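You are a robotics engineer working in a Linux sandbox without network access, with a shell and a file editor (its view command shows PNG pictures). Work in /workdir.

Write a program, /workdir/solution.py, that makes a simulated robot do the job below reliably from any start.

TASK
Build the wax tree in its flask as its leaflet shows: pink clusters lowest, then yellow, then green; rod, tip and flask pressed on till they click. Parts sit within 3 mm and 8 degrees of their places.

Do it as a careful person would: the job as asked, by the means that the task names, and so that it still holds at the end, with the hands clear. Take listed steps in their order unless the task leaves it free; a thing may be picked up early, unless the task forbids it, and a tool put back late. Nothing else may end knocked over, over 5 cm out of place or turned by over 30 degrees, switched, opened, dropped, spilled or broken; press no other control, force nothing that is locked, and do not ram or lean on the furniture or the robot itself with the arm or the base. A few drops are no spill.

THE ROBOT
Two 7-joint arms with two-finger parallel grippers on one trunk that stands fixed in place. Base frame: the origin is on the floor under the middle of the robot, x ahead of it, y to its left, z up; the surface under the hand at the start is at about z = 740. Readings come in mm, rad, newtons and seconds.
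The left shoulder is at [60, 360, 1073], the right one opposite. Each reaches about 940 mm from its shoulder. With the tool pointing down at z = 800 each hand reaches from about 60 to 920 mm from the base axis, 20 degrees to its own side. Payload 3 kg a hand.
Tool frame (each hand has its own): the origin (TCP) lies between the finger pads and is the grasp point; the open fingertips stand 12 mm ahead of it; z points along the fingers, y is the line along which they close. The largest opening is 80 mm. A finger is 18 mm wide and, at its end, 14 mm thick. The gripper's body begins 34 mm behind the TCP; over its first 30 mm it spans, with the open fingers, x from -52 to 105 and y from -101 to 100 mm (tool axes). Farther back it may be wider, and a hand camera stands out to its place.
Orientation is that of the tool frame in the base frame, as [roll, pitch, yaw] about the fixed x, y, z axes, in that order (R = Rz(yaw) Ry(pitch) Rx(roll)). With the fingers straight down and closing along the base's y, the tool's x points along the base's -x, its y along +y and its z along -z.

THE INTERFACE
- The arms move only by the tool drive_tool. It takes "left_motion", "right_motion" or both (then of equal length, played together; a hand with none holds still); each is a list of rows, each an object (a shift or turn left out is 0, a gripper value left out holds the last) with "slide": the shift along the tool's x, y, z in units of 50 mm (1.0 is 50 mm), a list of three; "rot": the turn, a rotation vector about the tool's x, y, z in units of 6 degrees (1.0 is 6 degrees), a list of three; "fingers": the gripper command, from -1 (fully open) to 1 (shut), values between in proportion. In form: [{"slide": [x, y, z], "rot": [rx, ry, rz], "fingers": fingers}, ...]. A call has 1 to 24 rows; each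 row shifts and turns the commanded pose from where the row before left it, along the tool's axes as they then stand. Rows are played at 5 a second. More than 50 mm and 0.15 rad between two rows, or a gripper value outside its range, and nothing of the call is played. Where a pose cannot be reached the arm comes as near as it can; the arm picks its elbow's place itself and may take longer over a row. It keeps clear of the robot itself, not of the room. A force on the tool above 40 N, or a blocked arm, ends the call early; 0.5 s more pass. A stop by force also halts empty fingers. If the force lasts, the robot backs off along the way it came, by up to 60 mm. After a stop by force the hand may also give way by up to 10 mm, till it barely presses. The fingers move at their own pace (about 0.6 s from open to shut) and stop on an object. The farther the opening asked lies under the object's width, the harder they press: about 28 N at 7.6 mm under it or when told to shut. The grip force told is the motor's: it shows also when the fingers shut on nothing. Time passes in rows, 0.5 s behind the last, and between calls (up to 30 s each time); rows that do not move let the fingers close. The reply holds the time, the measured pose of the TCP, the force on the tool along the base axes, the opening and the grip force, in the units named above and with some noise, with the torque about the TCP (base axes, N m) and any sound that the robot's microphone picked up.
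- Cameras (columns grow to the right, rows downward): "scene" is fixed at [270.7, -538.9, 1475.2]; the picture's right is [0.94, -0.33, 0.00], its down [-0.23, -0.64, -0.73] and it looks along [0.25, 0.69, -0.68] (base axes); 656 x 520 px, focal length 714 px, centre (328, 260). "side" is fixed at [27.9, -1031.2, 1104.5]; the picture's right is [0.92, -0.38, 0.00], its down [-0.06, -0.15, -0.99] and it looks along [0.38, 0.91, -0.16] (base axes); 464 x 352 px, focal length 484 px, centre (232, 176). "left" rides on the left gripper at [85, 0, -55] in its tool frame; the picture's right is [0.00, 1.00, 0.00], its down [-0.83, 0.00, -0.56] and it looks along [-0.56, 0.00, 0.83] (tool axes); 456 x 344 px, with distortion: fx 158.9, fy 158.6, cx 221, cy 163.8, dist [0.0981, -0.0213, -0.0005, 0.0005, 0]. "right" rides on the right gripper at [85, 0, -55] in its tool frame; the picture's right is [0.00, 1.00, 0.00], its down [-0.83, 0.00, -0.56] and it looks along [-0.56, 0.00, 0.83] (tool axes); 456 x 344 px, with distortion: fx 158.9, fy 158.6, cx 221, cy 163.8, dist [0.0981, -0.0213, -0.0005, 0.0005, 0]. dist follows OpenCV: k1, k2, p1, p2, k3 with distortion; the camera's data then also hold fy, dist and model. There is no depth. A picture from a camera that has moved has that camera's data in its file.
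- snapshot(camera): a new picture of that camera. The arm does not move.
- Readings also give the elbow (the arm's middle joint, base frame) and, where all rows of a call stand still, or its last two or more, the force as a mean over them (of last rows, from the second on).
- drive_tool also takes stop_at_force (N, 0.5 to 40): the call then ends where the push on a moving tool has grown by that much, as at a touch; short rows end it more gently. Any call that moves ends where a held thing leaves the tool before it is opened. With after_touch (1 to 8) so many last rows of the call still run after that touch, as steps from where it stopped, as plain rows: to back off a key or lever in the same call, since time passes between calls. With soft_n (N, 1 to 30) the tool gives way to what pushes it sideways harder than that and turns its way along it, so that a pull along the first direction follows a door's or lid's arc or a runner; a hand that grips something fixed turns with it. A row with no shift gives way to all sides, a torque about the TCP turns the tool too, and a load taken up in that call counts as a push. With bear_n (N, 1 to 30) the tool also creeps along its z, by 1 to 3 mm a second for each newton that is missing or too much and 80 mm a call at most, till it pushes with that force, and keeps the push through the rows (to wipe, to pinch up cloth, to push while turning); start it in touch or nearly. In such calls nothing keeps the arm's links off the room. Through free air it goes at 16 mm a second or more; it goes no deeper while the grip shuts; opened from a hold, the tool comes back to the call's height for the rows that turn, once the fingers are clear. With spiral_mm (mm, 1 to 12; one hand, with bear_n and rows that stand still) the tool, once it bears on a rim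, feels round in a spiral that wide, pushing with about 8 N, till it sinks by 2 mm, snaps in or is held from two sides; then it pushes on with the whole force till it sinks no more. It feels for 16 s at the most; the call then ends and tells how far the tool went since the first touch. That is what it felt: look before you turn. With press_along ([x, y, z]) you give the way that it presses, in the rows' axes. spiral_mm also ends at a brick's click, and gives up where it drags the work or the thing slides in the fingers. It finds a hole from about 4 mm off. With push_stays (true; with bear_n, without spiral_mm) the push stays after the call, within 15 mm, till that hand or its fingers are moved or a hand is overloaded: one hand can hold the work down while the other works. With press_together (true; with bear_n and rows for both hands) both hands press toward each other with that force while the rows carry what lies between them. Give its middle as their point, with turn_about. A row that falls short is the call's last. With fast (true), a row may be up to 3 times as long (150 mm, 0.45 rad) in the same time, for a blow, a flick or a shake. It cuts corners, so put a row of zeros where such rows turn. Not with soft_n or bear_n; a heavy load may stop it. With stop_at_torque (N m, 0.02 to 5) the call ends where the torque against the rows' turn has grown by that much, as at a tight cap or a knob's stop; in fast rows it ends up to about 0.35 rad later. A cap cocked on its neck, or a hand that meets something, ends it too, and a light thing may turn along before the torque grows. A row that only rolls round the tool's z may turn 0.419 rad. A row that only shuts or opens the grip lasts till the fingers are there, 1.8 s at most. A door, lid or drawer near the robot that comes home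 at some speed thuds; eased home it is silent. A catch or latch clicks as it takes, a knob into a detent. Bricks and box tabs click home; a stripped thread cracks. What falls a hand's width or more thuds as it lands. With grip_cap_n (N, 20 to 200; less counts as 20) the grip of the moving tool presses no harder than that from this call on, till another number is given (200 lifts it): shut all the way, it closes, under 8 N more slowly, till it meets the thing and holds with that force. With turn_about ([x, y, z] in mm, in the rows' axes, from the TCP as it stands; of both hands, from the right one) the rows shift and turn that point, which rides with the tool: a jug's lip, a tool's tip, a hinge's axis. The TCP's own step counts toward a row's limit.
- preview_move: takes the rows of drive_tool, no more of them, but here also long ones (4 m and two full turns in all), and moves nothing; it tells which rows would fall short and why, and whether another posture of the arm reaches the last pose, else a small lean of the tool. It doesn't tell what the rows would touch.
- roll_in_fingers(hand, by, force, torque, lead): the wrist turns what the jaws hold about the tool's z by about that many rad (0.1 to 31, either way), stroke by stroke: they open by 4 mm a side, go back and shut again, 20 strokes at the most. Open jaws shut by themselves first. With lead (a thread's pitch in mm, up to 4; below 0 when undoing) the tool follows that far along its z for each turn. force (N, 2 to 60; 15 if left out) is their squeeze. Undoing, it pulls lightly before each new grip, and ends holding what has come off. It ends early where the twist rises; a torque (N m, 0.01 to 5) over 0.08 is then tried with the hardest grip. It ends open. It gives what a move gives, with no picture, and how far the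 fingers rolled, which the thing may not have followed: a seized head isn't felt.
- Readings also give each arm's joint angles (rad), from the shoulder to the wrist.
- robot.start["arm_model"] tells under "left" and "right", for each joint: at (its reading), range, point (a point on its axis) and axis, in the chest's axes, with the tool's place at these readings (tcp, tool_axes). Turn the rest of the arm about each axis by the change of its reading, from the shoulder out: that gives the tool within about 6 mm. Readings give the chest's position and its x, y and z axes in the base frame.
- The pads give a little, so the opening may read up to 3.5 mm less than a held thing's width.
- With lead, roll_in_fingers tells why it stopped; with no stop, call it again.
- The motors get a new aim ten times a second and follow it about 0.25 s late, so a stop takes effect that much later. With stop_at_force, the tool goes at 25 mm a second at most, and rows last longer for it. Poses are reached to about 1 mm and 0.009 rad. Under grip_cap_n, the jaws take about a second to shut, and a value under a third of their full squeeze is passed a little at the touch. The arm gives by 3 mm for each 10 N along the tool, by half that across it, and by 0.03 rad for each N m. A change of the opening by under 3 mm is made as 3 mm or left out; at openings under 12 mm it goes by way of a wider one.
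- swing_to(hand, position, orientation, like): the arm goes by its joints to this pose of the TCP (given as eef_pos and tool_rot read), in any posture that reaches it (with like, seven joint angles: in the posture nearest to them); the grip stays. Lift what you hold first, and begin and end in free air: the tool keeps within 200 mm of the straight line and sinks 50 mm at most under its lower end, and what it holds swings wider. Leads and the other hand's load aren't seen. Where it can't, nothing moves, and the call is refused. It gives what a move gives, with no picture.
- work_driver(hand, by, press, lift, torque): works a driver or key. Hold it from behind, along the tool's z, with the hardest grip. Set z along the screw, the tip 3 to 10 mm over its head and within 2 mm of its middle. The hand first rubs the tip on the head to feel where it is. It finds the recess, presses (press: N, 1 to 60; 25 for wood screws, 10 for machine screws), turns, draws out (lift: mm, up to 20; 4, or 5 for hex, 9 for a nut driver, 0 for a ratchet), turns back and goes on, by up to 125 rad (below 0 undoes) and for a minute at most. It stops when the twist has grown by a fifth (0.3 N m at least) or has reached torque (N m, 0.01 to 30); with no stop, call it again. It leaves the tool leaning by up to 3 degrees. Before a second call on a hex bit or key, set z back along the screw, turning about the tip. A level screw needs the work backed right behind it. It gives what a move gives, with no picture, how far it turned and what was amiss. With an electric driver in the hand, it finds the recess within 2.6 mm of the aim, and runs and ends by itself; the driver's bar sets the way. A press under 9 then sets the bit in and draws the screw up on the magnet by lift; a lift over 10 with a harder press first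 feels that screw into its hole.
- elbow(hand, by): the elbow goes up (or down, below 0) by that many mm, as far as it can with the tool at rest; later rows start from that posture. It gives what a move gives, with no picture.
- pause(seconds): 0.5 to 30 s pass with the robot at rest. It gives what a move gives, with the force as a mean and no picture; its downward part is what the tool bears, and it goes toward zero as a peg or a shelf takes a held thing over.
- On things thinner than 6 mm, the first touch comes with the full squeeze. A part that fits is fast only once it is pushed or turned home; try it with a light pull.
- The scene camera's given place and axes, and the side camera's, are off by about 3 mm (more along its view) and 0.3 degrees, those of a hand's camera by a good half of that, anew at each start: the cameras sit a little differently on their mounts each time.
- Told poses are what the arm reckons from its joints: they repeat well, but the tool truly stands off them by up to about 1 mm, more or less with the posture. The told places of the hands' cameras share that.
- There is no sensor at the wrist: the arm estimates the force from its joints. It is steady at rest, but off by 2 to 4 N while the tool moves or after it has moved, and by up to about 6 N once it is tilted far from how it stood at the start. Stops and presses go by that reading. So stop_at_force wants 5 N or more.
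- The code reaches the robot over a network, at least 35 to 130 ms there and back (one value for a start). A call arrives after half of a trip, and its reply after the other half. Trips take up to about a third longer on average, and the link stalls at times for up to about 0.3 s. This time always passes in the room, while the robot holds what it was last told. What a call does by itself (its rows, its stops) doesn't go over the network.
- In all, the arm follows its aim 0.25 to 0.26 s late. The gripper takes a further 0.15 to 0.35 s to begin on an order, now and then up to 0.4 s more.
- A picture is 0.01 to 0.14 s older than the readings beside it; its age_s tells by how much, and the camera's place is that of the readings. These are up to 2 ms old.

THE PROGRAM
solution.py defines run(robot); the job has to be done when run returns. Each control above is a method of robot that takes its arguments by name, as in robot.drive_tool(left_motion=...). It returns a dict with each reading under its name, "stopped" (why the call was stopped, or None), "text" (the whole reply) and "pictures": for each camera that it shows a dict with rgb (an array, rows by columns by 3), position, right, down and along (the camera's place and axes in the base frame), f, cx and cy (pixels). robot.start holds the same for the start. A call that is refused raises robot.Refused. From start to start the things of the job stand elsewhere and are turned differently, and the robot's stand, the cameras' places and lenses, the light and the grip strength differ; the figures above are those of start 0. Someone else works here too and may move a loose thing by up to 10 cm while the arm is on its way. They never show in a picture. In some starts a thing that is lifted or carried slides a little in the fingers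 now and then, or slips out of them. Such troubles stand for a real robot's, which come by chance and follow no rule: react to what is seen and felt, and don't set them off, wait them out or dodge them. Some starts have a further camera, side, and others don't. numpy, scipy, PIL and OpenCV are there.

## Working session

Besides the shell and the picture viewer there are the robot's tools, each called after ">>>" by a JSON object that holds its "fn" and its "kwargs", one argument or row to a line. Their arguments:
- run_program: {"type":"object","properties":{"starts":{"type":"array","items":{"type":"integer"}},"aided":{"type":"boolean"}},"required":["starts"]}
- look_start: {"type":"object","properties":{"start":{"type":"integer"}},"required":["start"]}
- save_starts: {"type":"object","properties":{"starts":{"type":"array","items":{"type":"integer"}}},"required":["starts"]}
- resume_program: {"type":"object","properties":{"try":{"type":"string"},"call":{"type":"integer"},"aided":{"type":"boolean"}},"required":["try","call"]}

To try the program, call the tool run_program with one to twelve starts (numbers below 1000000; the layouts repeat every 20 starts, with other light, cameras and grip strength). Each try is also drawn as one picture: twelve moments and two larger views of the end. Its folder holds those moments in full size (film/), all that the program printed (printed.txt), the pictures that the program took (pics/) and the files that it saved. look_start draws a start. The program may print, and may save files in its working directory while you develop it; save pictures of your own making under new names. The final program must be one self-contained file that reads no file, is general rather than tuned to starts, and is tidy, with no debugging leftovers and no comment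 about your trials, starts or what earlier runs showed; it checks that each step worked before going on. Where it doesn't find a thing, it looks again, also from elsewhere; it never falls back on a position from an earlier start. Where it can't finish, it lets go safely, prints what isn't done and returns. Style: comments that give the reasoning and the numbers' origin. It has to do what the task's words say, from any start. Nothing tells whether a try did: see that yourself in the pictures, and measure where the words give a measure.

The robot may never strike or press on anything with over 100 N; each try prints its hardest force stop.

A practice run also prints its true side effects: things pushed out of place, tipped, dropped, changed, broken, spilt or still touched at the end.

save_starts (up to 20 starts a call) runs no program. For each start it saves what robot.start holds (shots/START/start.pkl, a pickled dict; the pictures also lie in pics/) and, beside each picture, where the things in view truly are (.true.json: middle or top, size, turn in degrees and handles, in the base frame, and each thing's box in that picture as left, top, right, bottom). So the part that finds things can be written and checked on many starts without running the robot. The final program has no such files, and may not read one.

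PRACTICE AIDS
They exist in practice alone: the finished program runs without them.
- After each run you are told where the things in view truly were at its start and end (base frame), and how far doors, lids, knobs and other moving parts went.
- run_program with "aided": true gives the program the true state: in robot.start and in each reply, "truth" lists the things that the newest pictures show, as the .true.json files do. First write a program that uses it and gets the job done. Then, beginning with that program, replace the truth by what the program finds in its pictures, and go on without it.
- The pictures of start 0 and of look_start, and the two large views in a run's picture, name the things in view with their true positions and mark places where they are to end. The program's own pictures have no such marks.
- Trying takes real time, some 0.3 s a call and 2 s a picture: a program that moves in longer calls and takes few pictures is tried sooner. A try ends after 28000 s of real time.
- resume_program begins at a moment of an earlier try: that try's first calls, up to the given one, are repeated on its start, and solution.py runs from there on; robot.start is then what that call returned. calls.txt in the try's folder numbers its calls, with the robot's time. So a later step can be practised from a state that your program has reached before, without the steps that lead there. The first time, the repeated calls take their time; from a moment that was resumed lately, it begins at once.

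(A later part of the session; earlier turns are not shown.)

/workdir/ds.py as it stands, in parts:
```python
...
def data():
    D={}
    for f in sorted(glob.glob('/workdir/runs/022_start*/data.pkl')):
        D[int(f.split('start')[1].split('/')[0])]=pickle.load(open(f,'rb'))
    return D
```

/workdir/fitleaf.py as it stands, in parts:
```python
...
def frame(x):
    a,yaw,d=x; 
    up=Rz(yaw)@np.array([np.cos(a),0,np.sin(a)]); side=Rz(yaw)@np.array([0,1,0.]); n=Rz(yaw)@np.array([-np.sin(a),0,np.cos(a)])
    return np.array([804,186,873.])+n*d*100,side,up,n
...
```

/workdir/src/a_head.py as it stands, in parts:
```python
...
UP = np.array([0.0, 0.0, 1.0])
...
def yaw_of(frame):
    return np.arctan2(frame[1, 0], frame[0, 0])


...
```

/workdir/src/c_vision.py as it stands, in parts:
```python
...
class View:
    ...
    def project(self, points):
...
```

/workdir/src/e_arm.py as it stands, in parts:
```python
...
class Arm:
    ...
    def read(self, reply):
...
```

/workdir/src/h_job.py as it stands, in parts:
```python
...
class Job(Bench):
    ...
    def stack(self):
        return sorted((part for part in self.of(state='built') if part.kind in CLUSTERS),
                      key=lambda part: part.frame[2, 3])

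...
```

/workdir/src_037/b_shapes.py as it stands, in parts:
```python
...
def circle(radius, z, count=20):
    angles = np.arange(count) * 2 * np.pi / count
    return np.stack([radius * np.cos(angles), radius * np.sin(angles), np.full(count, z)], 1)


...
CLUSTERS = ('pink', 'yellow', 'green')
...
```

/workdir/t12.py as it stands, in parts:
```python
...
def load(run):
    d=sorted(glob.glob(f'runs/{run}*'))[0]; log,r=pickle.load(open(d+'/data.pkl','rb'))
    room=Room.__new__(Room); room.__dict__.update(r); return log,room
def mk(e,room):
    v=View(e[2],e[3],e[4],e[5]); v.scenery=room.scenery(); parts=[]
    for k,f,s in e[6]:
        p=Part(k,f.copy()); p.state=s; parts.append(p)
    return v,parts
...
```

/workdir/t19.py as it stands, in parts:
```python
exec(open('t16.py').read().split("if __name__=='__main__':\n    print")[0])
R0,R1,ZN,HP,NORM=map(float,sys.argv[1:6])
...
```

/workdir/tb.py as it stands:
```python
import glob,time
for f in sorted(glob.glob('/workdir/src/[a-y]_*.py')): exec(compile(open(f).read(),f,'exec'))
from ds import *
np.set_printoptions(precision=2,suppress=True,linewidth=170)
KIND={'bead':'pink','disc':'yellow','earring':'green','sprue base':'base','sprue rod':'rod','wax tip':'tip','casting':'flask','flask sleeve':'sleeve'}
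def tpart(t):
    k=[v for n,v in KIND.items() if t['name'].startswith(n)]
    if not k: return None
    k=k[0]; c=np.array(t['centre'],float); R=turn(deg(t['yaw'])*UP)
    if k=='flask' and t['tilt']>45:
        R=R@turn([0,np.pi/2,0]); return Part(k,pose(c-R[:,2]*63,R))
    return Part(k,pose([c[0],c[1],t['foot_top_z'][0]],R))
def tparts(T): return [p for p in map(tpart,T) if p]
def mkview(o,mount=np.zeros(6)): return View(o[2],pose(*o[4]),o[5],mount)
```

```bash
cd /workdir; cat > t24.py <<'E'
import pickle,glob,sys,numpy as np
np.set_printoptions(precision=1,suppress=True,linewidth=200)
from scipy.spatial.transform import Rotation
for run in sys.argv[1:]:
    log,_=pickle.load(open(f'runs/{run}/data.pkl','rb')); print(run)
    base=None
    for e in log:
        T={t['name']:t for t in e[7]}
        base=T.get('sprue base',base)
        held=[p for p in e[6] if p[0]=='flask' and p[2]=='held']
        if held and 'casting flask' in T and abs(held[0][1][2,2])>.9:
            f=T['casting flask']; b=[p for p in e[6] if p[0]=='base'][0][1]
            if np.linalg.norm(np.subtract(f['centre'],base['centre'])[:2])>10: continue
            print(e[0],'tcp-base',e[3][:3,3]-base['centre'],'flask-base',np.subtract(f['centre'],base['centre']),'foot',f['foot_top_z'],'tilt',f['tilt'],'toolz',(e[3][:2,2]*110).round(1),'yaw %.0f'%np.degrees(np.arctan2(e[3][1,0],e[3][0,0])),'base',base['centre'],'sprue base' in T,'believed',b[:2,3])
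E
python3 t24.py 040_start42 040_start58 040_start51 040_start53; python3 -c "
import pickle
log,_=pickle.load(open('runs/040_start42/data.pkl','rb'))
print([t for t in log[-1][7]][:3])"
```

```text
040_start42
678 tcp-base [ -0.4   0.1 257.6] flask-base [  0.   1. 211.] foot [895.0, 1022.0] tilt 180 toolz [ 0.  -0.3] yaw -120 base [452.0, -9.0, 748.0] True believed [451.3  -8.7]
682 tcp-base [ -0.5  -0.1 115.7] flask-base [ 0.  0. 69.] foot [754.0, 880.0] tilt 180 toolz [ 0.2 -0.4] yaw -120 base [452.0, -9.0, 748.0] True believed [451.3  -8.7]
686 tcp-base [  1.8   0.3 118. ] flask-base [ 2.  1. 71.] foot [756.0, 882.0] tilt 180 toolz [ 0.2 -0.4] yaw -120 base [452.0, -9.0, 748.0] True believed [451.3  -8.7]
693 tcp-base [ -2.7  -0.7 117.4] flask-base [-2.  0. 70.] foot [755.0, 881.0] tilt 180 toolz [ 0.2 -0.4] yaw -120 base [452.0, -9.0, 748.0] True believed [451.3  -8.7]
700 tcp-base [  1.    1.6 118.1] flask-base [ 2.  2. 71.] foot [756.0, 882.0] tilt 180 toolz [ 0.6 -0.4] yaw -120 base [452.0, -9.0, 748.0] True believed [451.3  -8.7]
707 tcp-base [ -2.   -2.  116.5] flask-base [-1. -1. 70.] foot [754.0, 881.0] tilt 179 toolz [-0.1  0.7] yaw -120 base [452.0, -9.0, 748.0] True believed [451.3  -8.7]
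712 tcp-base [ -1.6   1.7 117.8] flask-base [-1.  2. 71.] foot [756.0, 882.0] tilt 180 toolz [0.3 0.2] yaw -120 base [452.0, -9.0, 748.0] True believed [451.3  -8.7]
716 tcp-base [ -0.3  -1.4 116.7] flask-base [ 0. -1. 70.] foot [755.0, 881.0] tilt 180 toolz [ 0.1 -0.6] yaw -120 base [452.0, -9.0, 748.0] True believed [451.3  -8.7]
788 tcp-base [ -0.3  -0.8 262. ] flask-base [  0.  -1. 216.] foot [901.0, 1027.0] tilt 180 toolz [ 0.  -0.1] yaw -120 base [452.0, -9.0, 748.0] True believed [451.6  -8.8]
793 tcp-base [ -0.3   0.3 114.8] flask-base [ 0.  0. 69.] foot [754.0, 880.0] tilt 180 toolz [ 0.1 -0.7] yaw -120 base [452.0, -9.0, 748.0] True believed [451.6  -8.8]
800 tcp-base [  1.1   0.  116.1] flask-base [ 1.  0. 70.] foot [755.0, 881.0] tilt 180 toolz [-0.5  0.3] yaw -120 base [452.0, -9.0, 748.0] True believed [451.6  -8.8]
807 tcp-base [ -2.2   0.1 116.2] flask-base [-2.  0. 70.] foot [755.0, 881.0] tilt 180 toolz [ 0.5 -0.3] yaw -120 base [452.0, -9.0, 748.0] True believed [451.6  -8.8]
814 tcp-base [  2.    1.6 117.2] flask-base [ 2.  2. 71.] foot [756.0, 882.0] tilt 180 toolz [ 0.3 -0.2] yaw -120 base [451.0, -9.0, 748.0] True believed [451.6  -8.8]
819 tcp-base [ -0.3  -1.4 116.1] flask-base [ 0. -1. 70.] foot [755.0, 881.0] tilt 180 toolz [-0.6  0.1] yaw -120 base [451.0, -9.0, 748.0] True believed [451.6  -8.8]
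826 tcp-base [ -0.3   2.1 117. ] flask-base [ 0.  2. 71.] foot [756.0, 882.0] tilt 180 toolz [-0.1  0.7] yaw -120 base [451.0, -9.0, 748.0] True believed [451.6  -8.8]
833 tcp-base [  1.8  -2.2 117.1] flask-base [ 2. -2. 71.] foot [756.0, 882.0] tilt 180 toolz [-0.2 -0.5] yaw -120 base [451.0, -9.0, 748.0] True believed [451.6  -8.8]
904 tcp-base [ -0.1   0.2 263.3] flask-base [  0.   0. 216.] foot [901.0, 1027.0] tilt 180 toolz [ 0.4 -0.3] yaw -120 base [451.0, -9.0, 748.0] True believed [451.2  -8.8]
040_start58
724 tcp-base [ -0.6   1.9 274.8] flask-base [  0.   1. 228.] foot [913.0, 1039.0] tilt 180 toolz [-0.5 -0.4] yaw 150 base [451.0, 349.0, 748.0] True believed [450.5 350.2]
727 tcp-base [ -0.3   1.6 116.3] flask-base [ 0.  1. 69.] foot [754.0, 880.0] tilt 180 toolz [-0.5 -0.4] yaw 150 base [451.0, 349.0, 748.0] True believed [450.5 350.2]
731 tcp-base [  1.5   1.9 117.8] flask-base [ 2.  1. 71.] foot [756.0, 882.0] tilt 179 toolz [0.2 0.3] yaw 150 base [451.0, 349.0, 748.0] True believed [450.5 350.2]
735 tcp-base [ -2.7   1.8 117.7] flask-base [-3.  1. 71.] foot [755.0, 882.0] tilt 179 toolz [-1.1 -0.3] yaw 150 base [451.0, 349.0, 748.0] True believed [450.5 350.2]
742 tcp-base [  0.4   3.5 118. ] flask-base [ 1.  3. 71.] foot [756.0, 882.0] tilt 179 toolz [-0.9 -0.1] yaw 150 base [451.0, 349.0, 748.0] True believed [450.5 350.2]
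749 tcp-base [ -1.2  -0.1 116.5] flask-base [-1. -1. 70.] foot [754.0, 881.0] tilt 179 toolz [-0.4  0.4] yaw 150 base [451.0, 349.0, 748.0] True believed [450.5 350.2]
756 tcp-base [ -1.3   3.6 117.7] flask-base [-1.  3. 71.] foot [756.0, 882.0] tilt 180 toolz [ 0.2 -0.2] yaw 150 base [451.0, 349.0, 748.0] True believed [450.5 350.2]
763 tcp-base [  0.2  -0.4 116.5] flask-base [ 1. -1. 70.] foot [754.0, 881.0] tilt 179 toolz [-0.3 -0. ] yaw 150 base [451.0, 349.0, 748.0] True believed [450.5 350.2]
835 tcp-base [ -0.8   1.6 264.2] flask-base [ -1.   1. 217.] foot [901.0, 1028.0] tilt 180 toolz [0.2 0.2] yaw 90 base [451.0, 349.0, 748.0] True believed [450.4 350.2]
841 tcp-base [ -0.4   1.5 116.6] flask-base [ 0.  0. 69.] foot [754.0, 880.0] tilt 180 toolz [0.2 0.3] yaw 90 base [451.0, 349.0, 748.0] True believed [450.4 350.2]
848 tcp-base [  0.8   1.3 117.2] flask-base [ 1.  0. 70.] foot [755.0, 881.0] tilt 180 toolz [0.2 0.4] yaw 90 base [451.0, 349.0, 748.0] True believed [450.4 350.2]
853 tcp-base [ -3.1   1.4 118.4] flask-base [-3.  0. 71.] foot [756.0, 882.0] tilt 180 toolz [-0.   0.2] yaw 90 base [451.0, 349.0, 748.0] True believed [450.4 350.2]
857 tcp-base [  0.6   3.3 118.4] flask-base [ 1.  2. 71.] foot [756.0, 882.0] tilt 180 toolz [0.1 0.3] yaw 90 base [451.0, 349.0, 748.0] True believed [450.4 350.2]
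862 tcp-base [ -1.9  -0.4 118.4] flask-base [-2. -1. 71.] foot [756.0, 882.0] tilt 180 toolz [-0.4  0.1] yaw 90 base [451.0, 349.0, 748.0] True believed [450.4 350.2]
869 tcp-base [ -2.    2.6 118.2] flask-base [-2.  2. 71.] foot [756.0, 882.0] tilt 180 toolz [-0.2  0.3] yaw 90 base [451.0, 349.0, 748.0] True believed [450.4 350.2]
874 tcp-base [  0.6  -0.1 117. ] flask-base [ 0. -1. 70.] foot [754.0, 881.0] tilt 180 toolz [-0.2  0.2] yaw 90 base [451.0, 349.0, 748.0] True believed [450.4 350.2]
987 tcp-base [ -0.6   1.1 268.8] flask-base [  0.   0. 222.] foot [907.0, 1033.0] tilt 180 toolz [-0.1  0.3] yaw 150 base [451.0, 349.0, 748.0] True believed [450.5 350.2]
991 tcp-base [ -1.    1.4 116.2] flask-base [ 0.  0. 69.] foot [754.0, 880.0] tilt 180 toolz [0.6 1. ] yaw 150 base [451.0, 349.0, 748.0] True believed [450.5 350.2]
996 tcp-base [  1.3   1.  118. ] flask-base [ 3.  0. 71.] foot [756.0, 882.0] tilt 180 toolz [0.6 1. ] yaw 150 base [451.0, 349.0, 748.0] True believed [450.5 350.2]
1003 tcp-base [ -1.4   1.2 116.2] flask-base [ 0.  0. 69.] foot [754.0, 880.0] tilt 180 toolz [-0.1  0.3] yaw 150 base [450.0, 349.0, 748.0] True believed [450.5 350.2]
1009 tcp-base [  1.1   3.  117.9] flask-base [ 2.  2. 71.] foot [756.0, 882.0] tilt 180 toolz [-0.3  0.6] yaw 150 base [450.0, 349.0, 748.0] True believed [450.5 350.2]
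1015 tcp-base [ -0.6  -1.  117.1] flask-base [ 0. -2. 70.] foot [755.0, 881.0] tilt 180 toolz [-0.5  0.7] yaw 150 base [450.0, 349.0, 748.0] True believed [450.5 350.2]
1020 tcp-base [ -0.8   3.1 117.2] flask-base [ 0.  2. 70.] foot [755.0, 881.0] tilt 180 toolz [ 0.2 -0.2] yaw 150 base [450.0, 349.0, 748.0] True believed [450.5 350.2]
1026 tcp-base [  0.9  -0.2 117.1] flask-base [ 2. -1. 70.] foot [755.0, 882.0] tilt 179 toolz [-0.   1.1] yaw 150 base [450.0, 349.0, 748.0] True believed [450.5 350.2]
1099 tcp-base [ -1.1   1.7 275.5] flask-base [ -1.   1. 228.] foot [913.0, 1039.0] tilt 180 toolz [ 0.7 -0.2] yaw 90 base [450.0, 349.0, 748.0] True believed [449.7 350.3]
040_start51
717 tcp-base [  0.6   0.8 257.7] flask-base [  1.   1. 211.] foot [896.0, 1022.0] tilt 0 toolz [ 0. -0.] yaw -135 base [328.0, -91.0, 748.0] True believed [328.1 -90.7]
040_start53
1350 tcp-base [ -0.1   1.1 257.8] flask-base [  0.   0. 211.] foot [896.0, 1022.0] tilt 0 toolz [ 0.4 -0.3] yaw 120 base [532.0, 127.0, 748.0] True believed [532.  127.7]
[{'name': 'sprue base', 'centre': [451.0, -9.0, 748.0], 'size': [73.0, 73.0, 16.0], 'yaw': -91.0, 'tilt': 0, 'foot_top_z': [740.0, 756.0]}, {'name': 'bead cluster', 'centre': [451.0, -8.0, 776.0], 'size': [46.0, 30.0, 11.0], 'yaw': -60.0, 'tilt': 0, 'foot_top_z': [771.0, 782.0]}, {'name': 'bead cluster', 'centre': [451.0, -9.0, 766.0], 'size': [46.0, 30.0, 11.0], 'yaw': 29.0, 'tilt': 0, 'foot_top_z': [760.0, 771.0]}]
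```

```bash
cd /workdir; tail -45 runs/038_start5/solution.py; cat runs/038_start5/printed.txt | cut -c1-420; tail -30 runs/039_start0/solution.py;  cat runs/039_start0/printed.txt | cut -c1-300
```

```text
    try:
        job.survey()
        while todo:
            name, step = todo[0]
            try:
                if tries:
                    job.recover()
                step()
                todo, tries = todo[1:], 0
            except Retry as trouble:
                print(f'{name}: {trouble}')
                tries += 1
                if tries > 5:
                    raise Unfinished(f'the {name} failed {tries} times') from trouble
        print('The tree stands in its flask.')
    except Unfinished as trouble:
        print(f'Not done: {", ".join(name for name, _ in todo)}; {trouble}.')

START={'arm_model': {'left': {'at': [-0.14923, -0.11816, -0.00105, 2.33368, 0.0, 0.92607, -0.1494], 'range': [[-2.86234, 2.86234], [-1.72788, 1.72788], [-2.86234, 2.86234], [0.10472, 3.03687], [-2.86234, 2.86234], [-0.57596, 3.12414], [-3.64774, 2.07694]], 'point': [[60.0, 360.0, 0.0], [60.0, 360.0, 0.0], [23.2, 354.5, 313.8], [104.2, 366.7, 323.5], [456.7, 420.1, 158.7], [456.7, 420.1, 158.7], [543.6, 433.2, 51.6]], 'axis': [[0.0, 0.0, -1.0], [-0.1486, 0.9889, 0.0], [0.1165, 0.0175, -0.993], [-0.1496, 0.9887, -0.0001], [-0.7902, -0.1195, 0.601], [-0.1497, 0.9887, -0.0001], [0.0001, 0.0002, 1.0]], 'slides': [False, False, False, False, False, False, False], 'tcp': [543.6, 433.2, -48.4], 'tool_axes': [[-1.0, -0.0009, 0.0001], [-0.0009, 1.0, -0.0002], [-0.0001, -0.0002, -1.0]]}, 'right': {'at': [0.46583, 0.38101, 0.08849, 1.65213, -0.0363, 1.10985, 0.56461], 'range': [[-2.86234, 2.86234], [-1.72788, 1.72788], [-2.86234, 2.86234], [0.10472, 3.03687], [-2.86234, 2.86234],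 [-0.57596, 3.12414], [-3.64774, 2.07694]], 'point': [[60.0, -360.0, 0.0], [60.0, -360.0, 0.0], [165.0, -307.2, 293.3], [229.9, -266.5, 262.8], [553.1, -65.5, 165.9], [553.1, -65.5, 165.9], [627.5, -18.4, 59.0]], 'axis': [[0.0, 0.0, 1.0], [-0.4491, 0.8935, 0.0], [0.3322, 0.167, 0.9283], [-0.5206, 0.8531, 0.0328], [0.7569, 0.479, -0.4446], [-0.5346, 0.8451, 0.0004], [0.0, 0.0005, -1.0]], 'slides': [False, False, False, False, False, False, False], 'tcp': [627.5, -18.3, -41.0], 'tool_axes': [[-1.0, 0.0006, 0.0], [0.0006, 1.0, 0.0005], [0.0, 0.0005, -1.0]]}}, 'chest position': [-0.2, 0.1, 1073.1], 'chest axes': [[1.0, 0.0, 0.0], [0.0, 1.0, 0.0], [0.0, 0.0, 1.0]]}

np.set_printoptions(precision=1,suppress=True,linewidth=200)
def tr(robot,*names):
    T=robot.snapshot(camera='left').get('truth',[])
    return ' | '.join('%s %s z%s t%s'%(t['name'],np.round(t['centre'][:2],1),t['foot_top_z'][0],t['tilt']) for t in T if any(t['name'].startswith(n) for n in names))
def run(robot):
    robot.start.update({k:v for k,v in START.items() if k not in robot.start})
    go(robot,Arm(robot,'left'))
def go(robot,arm):
    R=arm.tool[:3,:3]; c=np.array([490.8,182.3,0])
    print(tr(robot,'casting','sprue base'))
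    def raw(n,**k):
        r=robot.drive_tool(left_motion=[{}]*n,**k); arm.read(r); return r
    for i,off in enumerate([(0.6,2.0),(3,0),(-2,-2),(0,3.5)]):
        arm.go(pose(c+[*off,880],R),within=.6,stop_at_force=8)
        arm.slide(pose(c+[*off,860],R),2,stop_at_force=8)
        print(off,'touch',arm.tool[:3,3])
        if arm.tool[2,3]>868:
            t=robot.pause(seconds=.5)['time']
            r=raw(3,bear_n=10,spiral_mm=4); print('  spiral %.0fs'%(r['time']-t),arm.tool[:3,3],r['left_ft_force'],r['stopped'],[l[:200] for l in r['text'].splitlines()[:2]])
        print('  ',tr(robot,'casting','sprue base'))
        if i<3: arm.go(shifted(arm.tool,[0,0,880-arm.tool[2,3]]),4)
    for f in (15,22,30):
        r=raw(6,bear_n=f); print(f,arm.tool[:3,3],r['left_ft_force'],r['stopped'],arm.clicked,[l[:200] for l in r['text'].splitlines()[:2]])
        if arm.clicked: break
    print('  ',tr(robot,'casting','sprue base'))
sprue base [491. 183.] z740.0 t0 | casting flask [492. 185.] z896.0 t0
(0.6, 2.0) touch [490.9 184.5 872.2]
  spiral 3s [491.2 184.6 864.4] [-1.2, 1.3, -2.2] stopped in row 3 (left hand): it sank and bears again, or is held from two sides; the commanded pose is now the measured one ['time: 1029.7', 'left_eef_pos: [491.2, 184.6, 864.4]']
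   sprue base [491. 184.] z740.0 t0 | casting flask [491. 185.] z747.0 t0
(3, 0) touch [493.8 182.4 873.5]
  spiral 6s [492.9 180.1 865. ] [-3.2, 0.3, -3.0] stopped in row 3 (left hand): it sank and bears again, or is held from two sides; the commanded pose is now the measured one ['time: 1043.1', 'left_eef_pos: [492.9, 180.1, 865.0]']
   sprue base [491. 182.] z740.0 t0 | casting flask [492. 181.] z746.0 t1
(-2, -2) touch [489.  180.1 873.8]
  spiral 15s [494.4 178.6 864.6] [-0.7, 2.2, -1.2] stopped in row 3 (left hand): it sank and bears again, or is held from two sides; the commanded pose is now the measured one ['time: 1063.7', 'left_eef_pos: [494.4, 178.6, 864.6]']
   sprue base [492. 180.] z740.0 t0 | casting flask [493. 179.] z746.0 t1
(0, 3.5) touch [490.6 185.9 873.7]
  spiral 15s [491.6 180.8 864.7] [-1.2, 0.2, -2.3] stopped in row 3 (left hand): it sank and bears again, or is held from two sides; the commanded pose is now the measured one ['time: 1084.9', 'left_eef_pos: [491.6, 180.8, 864.7]']
   sprue base [490. 182.] z740.0 t0 | casting flask [491. 181.] z746.0 t1
15 [492.4 180.4 863.6] [-3.9, 1.4, 10.7] None False ['time: 1086.9', 'left_eef_pos: [492.4, 180.4, 863.6]']
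22 [492.2 180.3 863.2] [-7.7, 4.0, 19.2] None True ['time: 1088.7', 'left_eef_pos: [492.2, 180.3, 863.2]']
   sprue base [490. 182.] z740.0 t1 | casting flask [491. 181.] z746.0 t1
                print(f'{name}: {trouble}')
                tries += 1
                if tries > 5:
                    raise Unfinished(f'the {name} failed {tries} times') from trouble
        print('The tree stands in its flask.')
    except Unfinished as trouble:
        print(f'Not done: {", ".join(name for name, _ in todo)}; {trouble}.')

START={'arm_model': {'left': {'at': [-0.07802, -0.61558, 0.0075, 2.70107, 0.00541, 1.05558, -0.07348], 'range': [[-2.86234, 2.86234], [-1.72788, 1.72788], [-2.86234, 2.86234], [0.10472, 3.03687], [-2.86234, 2.86234], [-0.57596, 3.12414], [-3.64774, 2.07694]], 'point': [[60.0, 360.0, 0.0], [60.0, 360.0, 0.0], [-121.9, 345.8, 258.0], [-54.7, 350.4, 305.6], [319.1, 377.8, 188.4], [319.1, 377.8, 188.4], [406.9, 384.4, 81.4]], 'axis': [[0.0, 0.0, -1.0], [-0.0779, 0.997, 0.0], [0.5756, 0.045, -0.8165], [-0.0718, 0.9974, 0.0043], [-0.868, -0.0646, 0.4924], [-0.0744, 0.9972, -0.0003], [-0.0004, 0.0003, 1.0]], 'slides': [False, False, False, False, False, False, False], 'tcp': [407.0, 384.3, -18.6], 'tool_axes': [[-1.0, -0.001, -0.0004], [-0.001, 1.0, -0.0003], [0.0004, -0.0003, -1.0]]}, 'right': {'at': [0.44192, 0.34924, 0.09564, 1.69978, -0.03648, 1.09642, 0.54768], 'range': [[-2.86234, 2.86234], [-1.72788, 1.72788], [-2.86234, 2.86234], [0.10472, 3.03687], [-2.86234, 2.86234], [-0.57596, 3.12414], [-3.64774, 2.07694]], 'point': [[60.0, -360.0, 0.0], [60.0, -360.0, 0.0], [157.7, -313.8, 296.9], [224.1, -273.6, 268.8], [549.1, -78.6, 166.0], [549.1, -78.6, 166.0], [624.0, -32.8, 58.8]], 'axis': [[0.0, 0.0, 1.0], [-0.4277, 0.9039, 0.0], [0.3092, 0.1463, 0.9397],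 [-0.5068, 0.8615, 0.0326], [0.7582, 0.4634, -0.4586], [-0.5214, 0.8533, 0.0002], [-0.0019, -0.0009, -1.0]], 'slides': [False, False, False, False, False, False, False], 'tcp': [623.8, -32.9, -41.2], 'tool_axes': [[-1.0, -0.0009, 0.0019], [-0.0009, 1.0, -0.0009], [-0.0019, -0.0009, -1.0]]}}, 'chest position': [0.1, -0.0, 1073.0], 'chest axes': [[1.0, 0.0, 0.0], [0.0, 1.0, 0.0], [0.0, 0.0, 1.0]]}

np.set_printoptions(precision=1,suppress=True,linewidth=200)
def tr(robot,*names):
    T=robot.snapshot(camera='left').get('truth',[])
    return ' | '.join('%s %s z%s t%s'%(t['name'],np.round(t['centre'][:2],1),t['foot_top_z'][0],t['tilt']) for t in T if any(t['name'].startswith(n) for n in names))
def run(robot):
    robot.start.update({k:v for k,v in START.items() if k not in robot.start})
    go(robot,Arm(robot,'left'))
def go(robot,arm):
    R=arm.tool[:3,:3]; c=np.array([490.1,74.6,0])
    print(tr(robot,'casting','flask sl'))
    def raw(n,**k):
        r=robot.drive_tool(left_motion=[{}]*n,**k); arm.read(r); return r
    for i,off in enumerate([(1.4,-1.6),(0,2),(3,0),(-2,-2),(0,-3),(-2,1),(0,0)]):
        arm.go(pose(c+[*off,912],R),within=.6,stop_at_force=8)
        arm.slide(pose(c+[*off,886],R),2,stop_at_force=6)
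        print(off,'touch',arm.tool[:3,3],tr(robot,'flask sl'))
        t=robot.pause(seconds=.5)['time']
        r=raw(3,bear_n=8,spiral_mm=4); print('  spiral %.0fs'%(r['time']-t),arm.tool[:3,3],r['left_ft_force'],(r['stopped'] or '')[29:80])
        print('  ',tr(robot,'casting','flask sl'))
        arm.go(shifted(arm.tool,[0,0,912-arm.tool[2,3]]),4)
flask sleeve [491. 105.] z902.0 t1 | casting flask [490. 106.] z746.0 t180
(1.4, -1.6) touch [491.5  72.9 903.6] flask sleeve [491. 103.] z869.0 t2
  spiral 4s [490.8  73.5 893.9] [0.8, 0.2, 1.3]  it sank and bears again, or is held from two sides
   flask sleeve [490. 104.] z858.0 t4 | casting flask [490. 106.] z746.0 t180
(0, 2) touch [490.5  76.  894. ] flask sleeve [490. 106.] z860.0 t1
  spiral 17s [493.1  77.2 895. ] [-0.3, -3.0, 7.0] 
   flask sleeve [492. 107.] z860.0 t1 | casting flask [493. 105.] z746.0 t179
(3, 0) touch [493.1  74.5 905.1] flask sleeve [494. 105.] z871.0 t1
  spiral 18s [498.5  75.1 894.6] [-5.0, -3.8, 9.7] 
   flask sleeve [497. 105.] z860.0 t1 | casting flask [496. 104.] z745.0 t179
(-2, -2) touch [487.7  72.6 905.6] flask sleeve [488. 103.] z871.0 t0
  spiral 17s [486.   74.8 907.1] [0.9, -4.6, 7.7] 
   flask sleeve [486. 105.] z871.0 t3 | casting flask [495. 102.] z746.0 t178
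(0, -3) touch [490.4  71.  905.3] flask sleeve [491. 101.] z869.0 t2
  spiral 8s [495.2  70.3 894. ] [0.5, -0.5, 0.2]  it sank and bears again, or is held from two sides
   flask sleeve [495. 100.] z859.0 t1 | casting flask [496. 100.] z746.0 t180
(-2, 1) touch [487.9  75.2 906.1] flask sleeve [488. 105.] z871.0 t2
  spiral 17s [487.9  75.  905.8] [-0.4, -2.2, 7.9] 
   flask sleeve [488. 105.] z871.0 t0 | casting flask [495.  98.] z745.0 t180
(0, 0) touch [489.8  73.8 906. ] flask sleeve [490. 104.] z871.0 t0
  spiral 17s [492.3  76.4 905.7] [-0.4, -3.4, 8.8] 
   flask sleeve [492. 106.] z871.0 t1 | casting flask [495.  97.] z745.0 t180
```

```bash
cd /workdir; sed -n 153,172p runs/040_start58/log.txt | cut -c1-170; sed -n 236,246p runs/040_start58/log.txt | cut -c1-170; sed -n 292,320p runs/040_start58/log.txt | cut -c1-170; echo; sed -n 15,30p runs/040_start53/log.txt | cut -c1-170;  sed -n 78,160p runs/040_start53/log.txt | cut -c1-170
```

```text
[602 941s] PICK left flask [640.3  19.6 770. ] cost 38 w 60.0 z [-0.0, 0.0, -1.0]
[606 946s]   meas flask loose xyw ov 0.98 d [ 0.6 -0.   0. ] rot [-0.  0. -0.] err 0.8 1.6 0.0 yaw 0.0 tilt 90
[611 953s]   meas flask loose xyw ov 0.99 d [ 0.2 -0.1  0. ] rot [-0.   0.  -0.2] err 0.8 1.3 0.0 yaw 0.0 tilt 90
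[614 959s]   holds 59.5 32.1
[619 967s]   INHAND flask [ 0.2 -0.5 -0.1] tilt 90 59.5 32.2
[621 977s] STOP drive_tool row 10 (left hand): changed by as much as was asked [410.1, 170.1, 776.5] [0.4, -1.3, -4.6]
[621 977s] RELEASE flask loose tcp [410.1 170.1 776.5] grip 59.5 32.2
[624 981s] PICK left flask [409.6 169.8 770. ] cost 9 w 60.0 z [0.35, 0.61, -0.71]
[629 989s]   meas flask loose xyw ov 0.99 d [ 0.3 -0.4  0. ] rot [ 0.   0.  -0.2] err -0.3 0.5 0.0 yaw 0.0 tilt 90
[634 996s]   meas flask loose xyw ov 0.99 d [0.1 0.2 0. ] rot [-0.  -0.   0.2] err 0.1 0.6 0.0 yaw 0.0 tilt 90
[637 1002s]   holds 59.6 32.2
[638 1003s] STOP drive_tool row 4 (left hand): the held thing left the tool [390.2, 135.4, 801.1] [1.8, 1.3, 3.1]
Step 12 (flask): stopped in row 4 (left hand): the held thing left the tool; the commanded pose is now the measured one
[638 1003s] RELEASE flask loose tcp [390.2 135.4 801.1] grip 50.1 1.5
[668 1042s] SURVEY 13 missing [] left 580.0 ceil 893.0 893.0
[680 1064s]   meas tip built xyz ov 0.95 d [-0.1 -0.   0.4] rot [0. 0. 0.] err -0.5 1.2 0.4 yaw 0.0 tilt 1
[686 1073s] TURNS True [ 0.  0.  0.  1. -0.  1.  2.  1.] err [-1. -1. -1. -0. -0.  1. -0.  0.] match 0.70 far 0.65 without 0.25
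[686 1073s] PICK left flask [408.1 172.7 770. ] cost 9 w 60.0 z [0.36, 0.61, -0.71]
[690 1078s]   meas flask loose xyw ov 0.99 d [-0.3 -0.   0. ] rot [-0.  -0.   0.1] err -0.1 0.6 0.0 yaw 0.0 tilt 90
[695 1086s]   meas flask loose xyw ov 0.99 d [-0.1  0.3  0. ] rot [-0.  -0.   0.4] err 0.1 0.6 0.0 yaw 0.0 tilt 90
[874 1331s]   meas flask loose xy ov 0.61 d [-0.4 -0.7  0. ] rot [0. 0. 0.] err 0.2 -0.1 0.3 yaw 0.0 tilt 180
Step 12 (flask): the flask did not go home
[877 1336s] STOP swing_to ft hand): the held thing left the tool [410.3, 170.5, 1013.5] [0.0, -0.9, -0.6]
[877 1336s] heard: thud, thud
Step 12 (flask): stopped (left hand): the held thing left the tool; the commanded pose is now the measured one
[877 1336s] RELEASE flask loose tcp [ 410.3  170.5 1013.5] grip 10.3 0.2
[907 1374s] SURVEY 13 missing [] left 580.0 ceil 887.0 893.0
[919 1396s]   meas tip built xyz ov 0.95 d [ 0.1 -0.   0.5] rot [0. 0. 0.] err -0.5 1.2 0.5 yaw 0.0 tilt 1
[925 1405s] TURNS True [ 0.  0.  2.  1. -0.  1.  2.  1.] err [-2. -2. -1. -1. -0.  1. -0.  0.] match 0.52 far 0.49 without 0.23
[925 1405s] PICK left flask [326.2 213.  770. ] cost 35 w 60.0 z [-0.2, 0.13, -0.97]
[929 1410s]   meas flask loose xyw ov 0.99 d [ 1.5 -0.3  0. ] rot [-0.   0.  -0.3] err -0.5 0.5 0.0 yaw 0.0 tilt 90
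[1081 1637s] PICK left flask [409.6 169.1 803. ] cost 0 w 60.0 z [0.0, 0.0, -1.0]
[1085 1641s]   meas flask loose xy ov 0.79 d [-0.4  0.5  0. ] rot [0. 0. 0.] err -0.8 0.6 0.0 yaw 0.0 tilt 180
[1090 1648s]   meas flask loose xyz ov 0.75 d [ 0.7 -0.  -0.1] rot [0. 0. 0.] err -0.1 0.6 -0.1 yaw 0.0 tilt 180
[1094 1654s]   holds 59.9 32.0
[1099 1660s]   INHAND flask [-0.4 -0.6  0. ] tilt 180 59.9 32.0
[1099 1660s]   meas flask loose xy ov 0.38 d [-0.9 -0.4  0. ] rot [0. 0. 0.] err -0.3 -0.1 0.0 yaw 0.0 tilt 180
[1104 1673s] STOP drive_tool row 11 (left hand): changed by as much as was asked [449.7, 350.5, 857.6] [-0.4, -3.2, -3.6]
[1106 1677s] heard: snap
[1106 1677s] PUSH True calls 2 [449.9 350.4 856. ]
[1106 1677s] RELEASE flask built tcp [449.9 350.4 856. ] grip 59.9 31.7
[1121 1698s]   meas flask built xyz ov 0.79 d [-0.8  0.1 -0.3] rot [0. 0. 0.] err -0.2 1.4 -0.3 yaw 0.0 tilt 180
[1121 1698s] PICK left sleeve [432.5 -12.4 757. ] cost 0 w 5.0 z [0.0, 0.0, -1.0]
[1125 1702s]   meas sleeve loose xy ov 0.91 d [ 1.2 -0.8  0. ] rot [0. 0. 0.] err 1.7 -0.2 0.0 yaw 0.0 tilt 0
[1130 1714s]   meas sleeve loose xyz ov 0.94 d [-0.3  1.2  1.1] rot [0. 0. 0.] err 1.4 1.0 1.1 yaw 0.0 tilt 0
[1134 1719s]   holds 5.4 32.2
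[1139 1725s]   INHAND sleeve [ 0.7 -1.2 -0.2] tilt 0 5.4 31.6
[1139 1725s]   meas sleeve loose xy ov 0.97 d [-0.4  0.4  0. ] rot [0. 0. 0.] err 0.3 1.6 -0.2 yaw 0.0 tilt 0
[1144 1734s] STOP drive_tool row 14 (left hand): changed by as much as was asked [449.0, 319.9, 886.8] [0.5, -0.1, 0.2]
[1144 1734s] RELEASE sleeve built tcp [449.  319.9 886.8] grip 5.4 31.9
[1158 1750s]   meas sleeve built xyz ov 0.98 d [ 0.  -0.1 -0.5] rot [0. 0. 0.] err -0.1 1.4 -0.5 yaw 0.0 tilt 0
The tree stands in its flask.
yaws [0, 0, 0, 0, -2, -1, 0, -2] tilts [0, 0, 0, 0, 0, 0, 0, 0]
rod z746 t0 d0 tip z849 t0 d0 flask z746 t180 d0 sleeve z860 t0 d0

[80 125s]   meas rod loose xy ov 0.98 d [1.  0.5 0. ] rot [0. 0. 0.] err 1.5 0.8 0.1 yaw 0.0 tilt 0
[80 125s]   meas base built xy ov 0.98 d [0.2 0.  0. ] rot [0. 0. 0.] err 0.4 0.2 0.0 yaw 0.0 tilt 0
[85 137s] STOP drive_tool row 12 (left hand): changed by as much as was asked [530.2, 129.6, 831.2] [1.0, 1.9, 1.4]
[87 140s] heard: snap
[87 140s] PUSH True calls 2 [530.8 128.8 830.1]
[87 140s] RELEASE rod built tcp [530.8 128.8 830.1] grip 9.8 40.3
[102 162s]   meas rod loose xyz ov 0.96 d [-0.4  0.9  1.1] rot [0. 0. 0.] err -0.2 1.1 1.1 yaw 0.0 tilt 0
[102 162s] PICK left pink [645.3 445.4 745.7] cost 3 w 46.2 z [0.0, 0.0, -1.0]
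[108 170s]   meas pink loose xyw ov 0.90 d [0.4 0.5 0. ] rot [ 0.   0.  -0.3] err 0.7 0.9 0.0 yaw 0.3 tilt 0
[113 181s]   meas pink loose xyw ov 0.29 d [0.2 1.5 0. ] rot [ 0.   0.  -1.3] err -76.1 -22.6 0.0 yaw 5.0 tilt 0
Step 3 (pink): the pink is not where it should be
[141 217s] SURVEY 13 missing [] left 530.0 ceil 876.0 876.0
[152 240s]   meas rod loose xyz ov 0.96 d [-0.3 -0.4 -0. ] rot [0. 0. 0.] err -0.4 0.6 1.1 yaw 0.0 tilt 0
[152 240s] PICK left pink [721.7 470.5 745.7] cost 3 w 46.2 z [0.0, 0.0, -1.0]
[158 250s]   meas pink loose xyw ov 0.90 d [0.8 0.2 0. ] rot [ 0.   0.  -0.1] err 0.4 0.7 0.0 yaw 0.3 tilt 0
[163 259s]   meas pink loose xyw ov 0.93 d [-0.1  1.   0. ] rot [ 0.   0.  -0.2] err 0.3 1.6 0.0 yaw 0.0 tilt 0
[367 571s]   INHAND yellow [-0.7  0.5  0.3] tilt 0 44.4 1.8
[369 580s] RELEASE yellow loose tcp [690.1 186.9 755.1] grip 44.4 1.4
[372 584s] PICK left yellow [690.1 190.  745.5] cost 0 w 45.0 z [0.0, 0.0, -1.0]
[375 588s]   meas yellow loose xyw ov 0.82 d [0.2 1.1 0. ] rot [ 0.   0.  -0.4] err 0.3 1.1 0.0 yaw -0.4 tilt 0
[380 599s]   meas yellow loose xywz ov 0.88 d [ 0.4 -0.6  0.3] rot [0.  0.  0.3] err 0.7 0.5 0.3 yaw -0.1 tilt 0
[384 604s]   holds 44.6 1.3
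[389 610s]   INHAND yellow [ 0.1 -0.3 -0.4] tilt 0 44.6 0.5
[389 610s]   meas yellow loose xy ov 0.92 d [ 0.5 -0.1  0. ] rot [0. 0. 0.] err 0.8 0.0 0.1 yaw -0.4 tilt 0
[389 610s]   meas base built xy ov 0.96 d [ 0.2 -0.5  0. ] rot [0. 0. 0.] err 0.8 -0.1 0.0 yaw 0.0 tilt 0
[395 618s]   INHAND yellow [-0.3 -0.5  0.3] tilt 0 44.6 0.8
[395 618s]   meas yellow loose xy ov 0.90 d [ 0.8 -0.7  0. ] rot [0. 0. 0.] err 0.9 -0.2 0.8 yaw -0.1 tilt 0
[395 618s] RELEASE yellow built tcp [531.2 129.5 861.9] grip 44.6 0.8
[409 636s]   meas rod loose xyz ov 0.96 d [0.  0.1 0.1] rot [0. 0. 0.] err 0.5 0.5 1.0 yaw 0.0 tilt 0
[415 644s] TURNS True [0. 2. 2. 8.] err [-1.  0.  0.  1.] match 0.77 far 0.73 without 0.46
[415 644s] TWIST 3 -6.0
[434 673s] TURNS True [0. 4. 3. 1.] err [-2.  1.  0. -1.] match 0.66 far 0.59 without 0.40
[434 673s] TWIST 1 -4.0
[451 700s] TURNS True [ 0. -5. -5. -6.] err [ 3. -0.  0.  0.] match 0.68 far 0.63 without 0.45
[451 700s] TWIST 1 5.0
[470 729s] TURNS True [0. 6. 4. 3.] err [-1.  2.  0.  0.] match 0.68 far 0.63 without 0.47
[470 729s] TWIST 1 -6.0
[487 757s] TURNS True [ 0. -3. -5. -6.] err [2. 2. 0. 0.] match 0.64 far 0.59 without 0.46
[487 757s] TWIST 3 3.0
[507 786s] TURNS True [ 0. -7. -6. -5.] err [ 3. -1.  0. -1.] match 0.77 far 0.71 without 0.47
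[507 786s] TWIST 1 7.0
Step 6 (yellow): a cluster stays out of line
[549 841s] SURVEY 13 missing [] left 530.0 ceil 876.0 876.0
[560 864s]   meas rod loose xyz ov 0.96 d [-0.1  0.2  0.1] rot [0. 0. 0.] err 0.4 0.8 1.1 yaw 0.0 tilt 0
[566 872s] TURNS True [0. 8. 6. 7.] err [-1.  3.  1.  1.] match 0.51 far 0.48 without 0.34
[566 872s] TWIST 1 -8.0
[583 899s] TURNS True [ 0. -6. -6. -4.] err [ 2. -0.  0.  1.] match 0.55 far 0.50 without 0.37
[583 899s] TWIST 1 6.0
[600 926s] TURNS True [0. 4. 4. 5.] err [-2.  0.  0.  0.] match 0.61 far 0.60 without 0.43
[600 926s] TWIST 1 -4.0
[618 954s] TURNS True [ 0. -5. -5. -4.] err [ 3. -0.  0.  0.] match 0.63 far 0.61 without 0.44
[618 954s] TWIST 1 5.0
[636 982s] TURNS True [  0.   6.   5. -39.] err [ -2.   1.   0. -45.] match 0.40 far 0.39 without 0.34
[636 982s] TWIST 1 -6.0
[653 1009s] TURNS False [  0.   0.  -1. -45.] err [ -2.   1.   0. -45.] match 0.30 far 0.28 without 0.24
Step 6 (yellow): the cluster is not on the rod
[735 1120s] SURVEY 12 missing ['yellow'] left 530.0 ceil 876.0 876.0
[746 1141s]   meas rod loose xyz ov 0.98 d [ 0.8 -0.4 -0.3] rot [0. 0. 0.] err 0.2 0.3 0.8 yaw 0.0 tilt 0
[752 1149s] TURNS True [ 0. -6. -5. -4.] err [ 2. -1.  0.  0.] match 0.63 far 0.59 without 0.42
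[752 1149s] TWIST 1 6.0
[770 1177s] TURNS True [0. 7. 5. 6.] err [-2.  2.  0.  0.] match 0.64 far 0.60 without 0.46
[770 1177s] TWIST 1 -7.0
[787 1204s] TURNS True [ 0. -3. -6. 85.] err [ 1.  3. -1. 89.] match 0.31 far 0.30 without 0.30
[787 1204s] TWIST 2 4.0
[806 1235s] TURNS True [ 0. -5. -0.  1.] err [ 0. -0.  0. -1.] match 0.69 far 0.65 without 0.44
[806 1235s] TWIST 1 5.0
[825 1265s] TURNS True [  0.   6.   7. -59.] err [ -1.   4.   0. -68.] match 0.35 far 0.35 without 0.34
[825 1265s] TWIST 1 -6.0
[845 1296s] TURNS True [  0.  -8.  -3. -47.] err [  3.   0.   0. -44.] match 0.38 far 0.38 without 0.35
[845 1296s] TWIST 1 8.0
Step 6 (yellow): a cluster stays out of line
[884 1348s] SURVEY 13 missing [] left 530.0 ceil 876.0 876.0
[895 1369s]   meas rod loose xyz ov 0.98 d [ 0.3 -0.8 -0. ] rot [0. 0. 0.] err 0.6 0.6 0.8 yaw 0.0 tilt 0
[901 1378s] TURNS True [ 0.  3.  9. 10.] err [-1. -1.  1.  1.] match 0.82 far 0.74 without 0.49
[901 1378s] TWIST 2 -7.0
[922 1411s] TURNS True [ 0.  3. -0.  1.] err [ 1.  1.  0. -0.] match 0.89 far 0.83 without 0.57
[922 1411s] PICK left green [763.1 297.7 745.5] cost 0 w 46.8 z [0.0, 0.0, -1.0]
[926 1415s]   meas green loose xyw ov 0.87 d [-0.4  0.   0. ] rot [ 0.   0.  -1.9] err 0.6 0.7 0.0 yaw -1.2 tilt 0
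[931 1427s]   meas green loose xywz ov 0.91 d [ 0.2 -0.7  0.3] rot [0.  0.  1.1] err 0.8 -0.0 0.3 yaw -0.1 tilt 0
[935 1432s]   holds 46.2 1.3
[940 1440s]   INHAND green [ 0.7 -0.  -0.5] tilt 0 46.2 1.6
[940 1440s]   meas green loose xy ov 0.93 d [0.2 0.9 0. ] rot [0. 0. 0.] err 0.7 1.3 0.0 yaw 0.8 tilt 0
[940 1440s]   meas base built xy ov 0.96 d [ 0.2 -0.2  0. ] rot [0. 0. 0.] err 0.7 0.4 0.0 yaw 0.0 tilt 0
[944 1445s]   INHAND green [ 0.9  0.2 -0.2] tilt 0 46.2 1.1
[944 1445s]   meas green loose xy ov 0.92 d [0.4 0.8 0. ] rot [0. 0. 0.] err 1.2 1.2 0.3 yaw 0.8 tilt 0
[944 1445s] RELEASE green built tcp [531.9 128.6 862. ] grip 46.2 1.1
[958 1464s]   meas rod loose xyz ov 0.95 d [-0.1  0.2  0.3] rot [0. 0. 0.] err 0.5 0.8 1.1 yaw 0.0 tilt 0
[964 1472s] TURNS True [ 0.  3. -0.  2.  2.] err [1. 1. 0. 1. 1.] match 0.53 far 0.45 without 0.00
[964 1472s] PICK left green [586.1 325.5 745.5] cost 0 w 46.8 z [0.0, 0.0, -1.0]
[968 1478s]   meas green loose xyw ov 0.87 d [ 0.3 -0.   0. ] rot [ 0.   0.  -1.4] err 0.5 0.5 0.0 yaw -1.1 tilt 0
Step 8 (green): the left hand cannot get over its aim
[995 1513s] SURVEY 13 missing [] left 530.0 ceil 876.0 876.0
[1006 1535s]   meas rod loose xyz ov 0.96 d [ 0.  -0.1  0.2] rot [0. 0. 0.] err 0.5 0.6 1.2 yaw 0.0 tilt 0
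[1012 1543s] TURNS True [ 0.  3. -0.  2.  2.] err [1. 1. 0. 1. 1.] match 0.57 far 0.47 without 0.00
[1012 1543s] PICK left green [680.3 289.1 745.5] cost 0 w 46.8 z [0.0, 0.0, -1.0]
[1016 1549s]   meas green loose xyw ov 0.87 d [-0.2  0.4  0. ] rot [ 0.   0.  -0.6] err 0.1 1.4 0.0 yaw -0.4 tilt 0
[1021 1560s]   meas green loose xywz ov 0.93 d [-0.5 -0.3  0.4] rot [ 0.   0.  -0.2] err -0.5 1.1 0.4 yaw -0.6 tilt 0
[1025 1565s]   holds 46.2 1.9
[1030 1573s]   INHAND green [ 0.7 -0.9 -0.5] tilt 0 46.2 1.4
```

```bash
cd /workdir; cat t19.py | head -40; cat > t25.py <<'E'
exec(open('t12.py').read().split("if __name__")[0])
run=sys.argv[1]; log,room=load(run); ims=[]
for n in map(int,sys.argv[2:]):
    e=[e for e in log if e[0]==n][0]; v,parts=mk(e,room)
    rod=[p for p in parts if p.kind=='rod'][0]; T=[t for t in e[7] if t['name']=='sprue base' or 'cluster' in t['name'] and np.linalg.norm(np.subtract(t['centre'][:2],rod.frame[:2,3]))<8]
    st=sorted((p for p in parts if p.state=='built' and p.kind in CLUSTERS),key=lambda p:p.frame[2,3])
    print(n,'rod',rod.frame[:2,3],'top',st[-1].frame[:3,3],[(t['centre'],t['yaw'],t['tilt']) for t in T],'yaw %.0f'%np.degrees(yaw_of(e[3])))
    g=np.mgrid[-40:40:.25,-40:40:.25]; P=np.stack([g[0],g[1],0*g[0]],-1)+st[-1].frame[:3,3]+5*UP
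    px=v.project(P).astype(np.float32); im=cv2.remap(v.picture['rgb'],px[...,0],px[...,1],cv2.INTER_CUBIC)
    for r in (14,22): cv2.circle(im,(160,160),r*4,(255,255,255),1)
    ims.append(im)
while len(ims)%4: ims.append(0*ims[0])
cv2.imwrite('v/a.png',np.vstack([np.hstack(ims[i:i+4]) for i in range(0,len(ims),4)])[...,::-1])
E
python3 t25.py 040_start53 415 434 618 636 653 787 825 922
```

```text
exec(open('t16.py').read().split("if __name__=='__main__':\n    print")[0])
R0,R1,ZN,HP,NORM=map(float,sys.argv[1:6])
HOOK = [box((9, 14.2), (-1.2, 1.2), (0.6, 10.7)), box((13, 17.6), (-1.1, 1.1), (1, 4.5)),box((17, 23.5), (-.4, .4), (ZN-.3, ZN+.3))]
SHAPES['green']=cluster(HOOK,18.25*np.arange(-2,3))
FAN={'pink':((14,23),(1,-1,0),10),'yellow':((14,22),(0,1,-1),6),'green':((R0,R1),(-1,1,0),HP)}
def comb(view,part,others):
    radii,mix,w=FAN[part.kind]
    pts=place(part.frame,np.stack([circle(r,5,360) for r in np.linspace(*radii,10)]))
    z=part.frame[2,3]
    cover=lambda parts: view.sample(view.draw([pc for o in parts for pc in o.pieces()],fine=3),pts)
    own=cover([part]); own=np.maximum(own,np.roll(own,180,1))
    kin=cover([o for o in others if o is not part and o.kind==part.kind])
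    known=view.sample(view.open,pts)*(1-ndimage.maximum_filter1d(cover([o for o in others if o.kind!=part.kind and o.corners()[:,2].max()>z+12]),5,mode='wrap'))
    known=ndimage.minimum_filter1d(view.sample(view.open,pts),9,mode='wrap')*known
    sm=lambda a,s: ndimage.gaussian_filter1d(a,s,mode='wrap')
    hp=lambda a:(sm(a,1.2)-sm(a,w))*known
    g=hp(view.sample(view.picture['rgb']@np.array(mix,float),pts))
    if NORM:
        loc=np.sqrt(sm((g*g).mean(0),NORM)); g=g/(loc+.3*loc.max())
    out=[]
    for s in range(-90,90):
        d=hp(np.maximum(np.roll(own,s,1),kin)); out.append((d*g).sum()/np.sqrt((d*d).sum()*(g*g).sum()+1e-9))
    return np.array(out)
res={}
for run,e,room,T,_ in ALL:
    v,parts=mk(e,room); built=[p for p in parts if p.state=='built' and p.kind!='base']
    st=sorted((p for p in built if p.kind in CLUSTERS),key=lambda p:p.frame[2,3])
    for p,t in zip(st,T): p.frame=pose(p.frame[:3,3],turn(deg(t['yaw'])*UP))
    for dep,p in enumerate(st[::-1][:2]):
        c=comb(v,p,built); offs=np.arange(-90,90)
        m=np.abs(offs)<(91 if dep==0 else 8); b=offs[m][c[m].argmax()]
        res.setdefault((p.kind,dep),[]).append(b)
        if dep==0:
            m=c[np.abs(offs)<4].max()-c[np.abs(offs)>8].max(); res.setdefault(('margin',p.kind),[]).append(m);res.setdefault(('corr',p.kind),[]).append(c.max())
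            if m<.02: print('  low',run,e[0],len(st),round(m,2),round(b))
for k in sorted(res,key=str):
    a=np.array(res[k]); print(k,len(a),'med %.2f sd %.2f min %.2f max %.2f'%(np.median(a),a.std(),a.min(),a.max()))
415 rod [530.51 129.53] top [530.51 129.53 793.  ] [([530.0, 129.0, 748.0], 167.0, 0), ([531.0, 129.0, 777.0], -137.0, 0), ([530.0, 129.0, 766.0], -48.0, 0), ([531.0, 129.0, 788.0], -47.0, 0), ([531.0, 128.0, 799.0], 48.0, 0)] yaw -135
434 rod [530.51 129.53] top [530.51 129.53 793.  ] [([530.0, 129.0, 748.0], 166.0, 0), ([531.0, 129.0, 777.0], -137.0, 0), ([530.0, 129.0, 766.0], -48.0, 0), ([531.0, 129.0, 788.0], -47.0, 0), ([531.0, 129.0, 799.0], 42.0, 0)] yaw 135
618 rod [530.4  129.76] top [530.4  129.76 793.  ] [([531.0, 129.0, 748.0], 166.0, 0), ([531.0, 129.0, 777.0], -141.0, 0), ([530.0, 129.0, 766.0], -49.0, 0), ([531.0, 129.0, 788.0], -51.0, 0), ([531.0, 129.0, 799.0], 40.0, 0)] yaw 135
636 rod [530.4  129.76] top [530.4  129.76 793.  ] [([531.0, 129.0, 748.0], 166.0, 0), ([531.0, 129.0, 777.0], -136.0, 0), ([530.0, 129.0, 766.0], -49.0, 0), ([531.0, 129.0, 788.0], -46.0, 0), ([531.0, 129.0, 799.0], 45.0, 0)] yaw 135
653 rod [530.4  129.76] top [530.4  129.76 793.  ] [([531.0, 129.0, 748.0], 166.0, 0), ([532.0, 128.0, 777.0], -142.0, 0), ([531.0, 129.0, 766.0], -49.0, 0), ([532.0, 129.0, 788.0], -52.0, 0), ([531.0, 129.0, 799.0], 39.0, 0)] yaw 135
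787 rod [531.24 129.34] top [531.24 129.34 793.  ] [([532.0, 128.0, 748.0], 166.0, 0), ([532.0, 128.0, 777.0], -144.0, 0), ([531.0, 128.0, 766.0], -49.0, 0), ([532.0, 128.0, 788.0], -53.0, 0), ([532.0, 128.0, 799.0], 38.0, 0)] yaw 135
825 rod [531.24 129.34] top [531.24 129.34 793.  ] [([532.0, 128.0, 748.0], 166.0, 0), ([532.0, 128.0, 777.0], -139.0, 0), ([532.0, 129.0, 766.0], -50.0, 0), ([532.0, 128.0, 788.0], -45.0, 0), ([532.0, 128.0, 799.0], 47.0, 0)] yaw 135
922 rod [531.57 128.58] top [531.57 128.58 793.  ] [([531.0, 128.0, 748.0], 166.0, 0), ([531.0, 128.0, 777.0], -137.0, 0), ([531.0, 128.0, 766.0], -50.0, 0), ([531.0, 128.0, 788.0], -50.0, 0), ([531.0, 128.0, 799.0], 42.0, 0)] yaw -135
```

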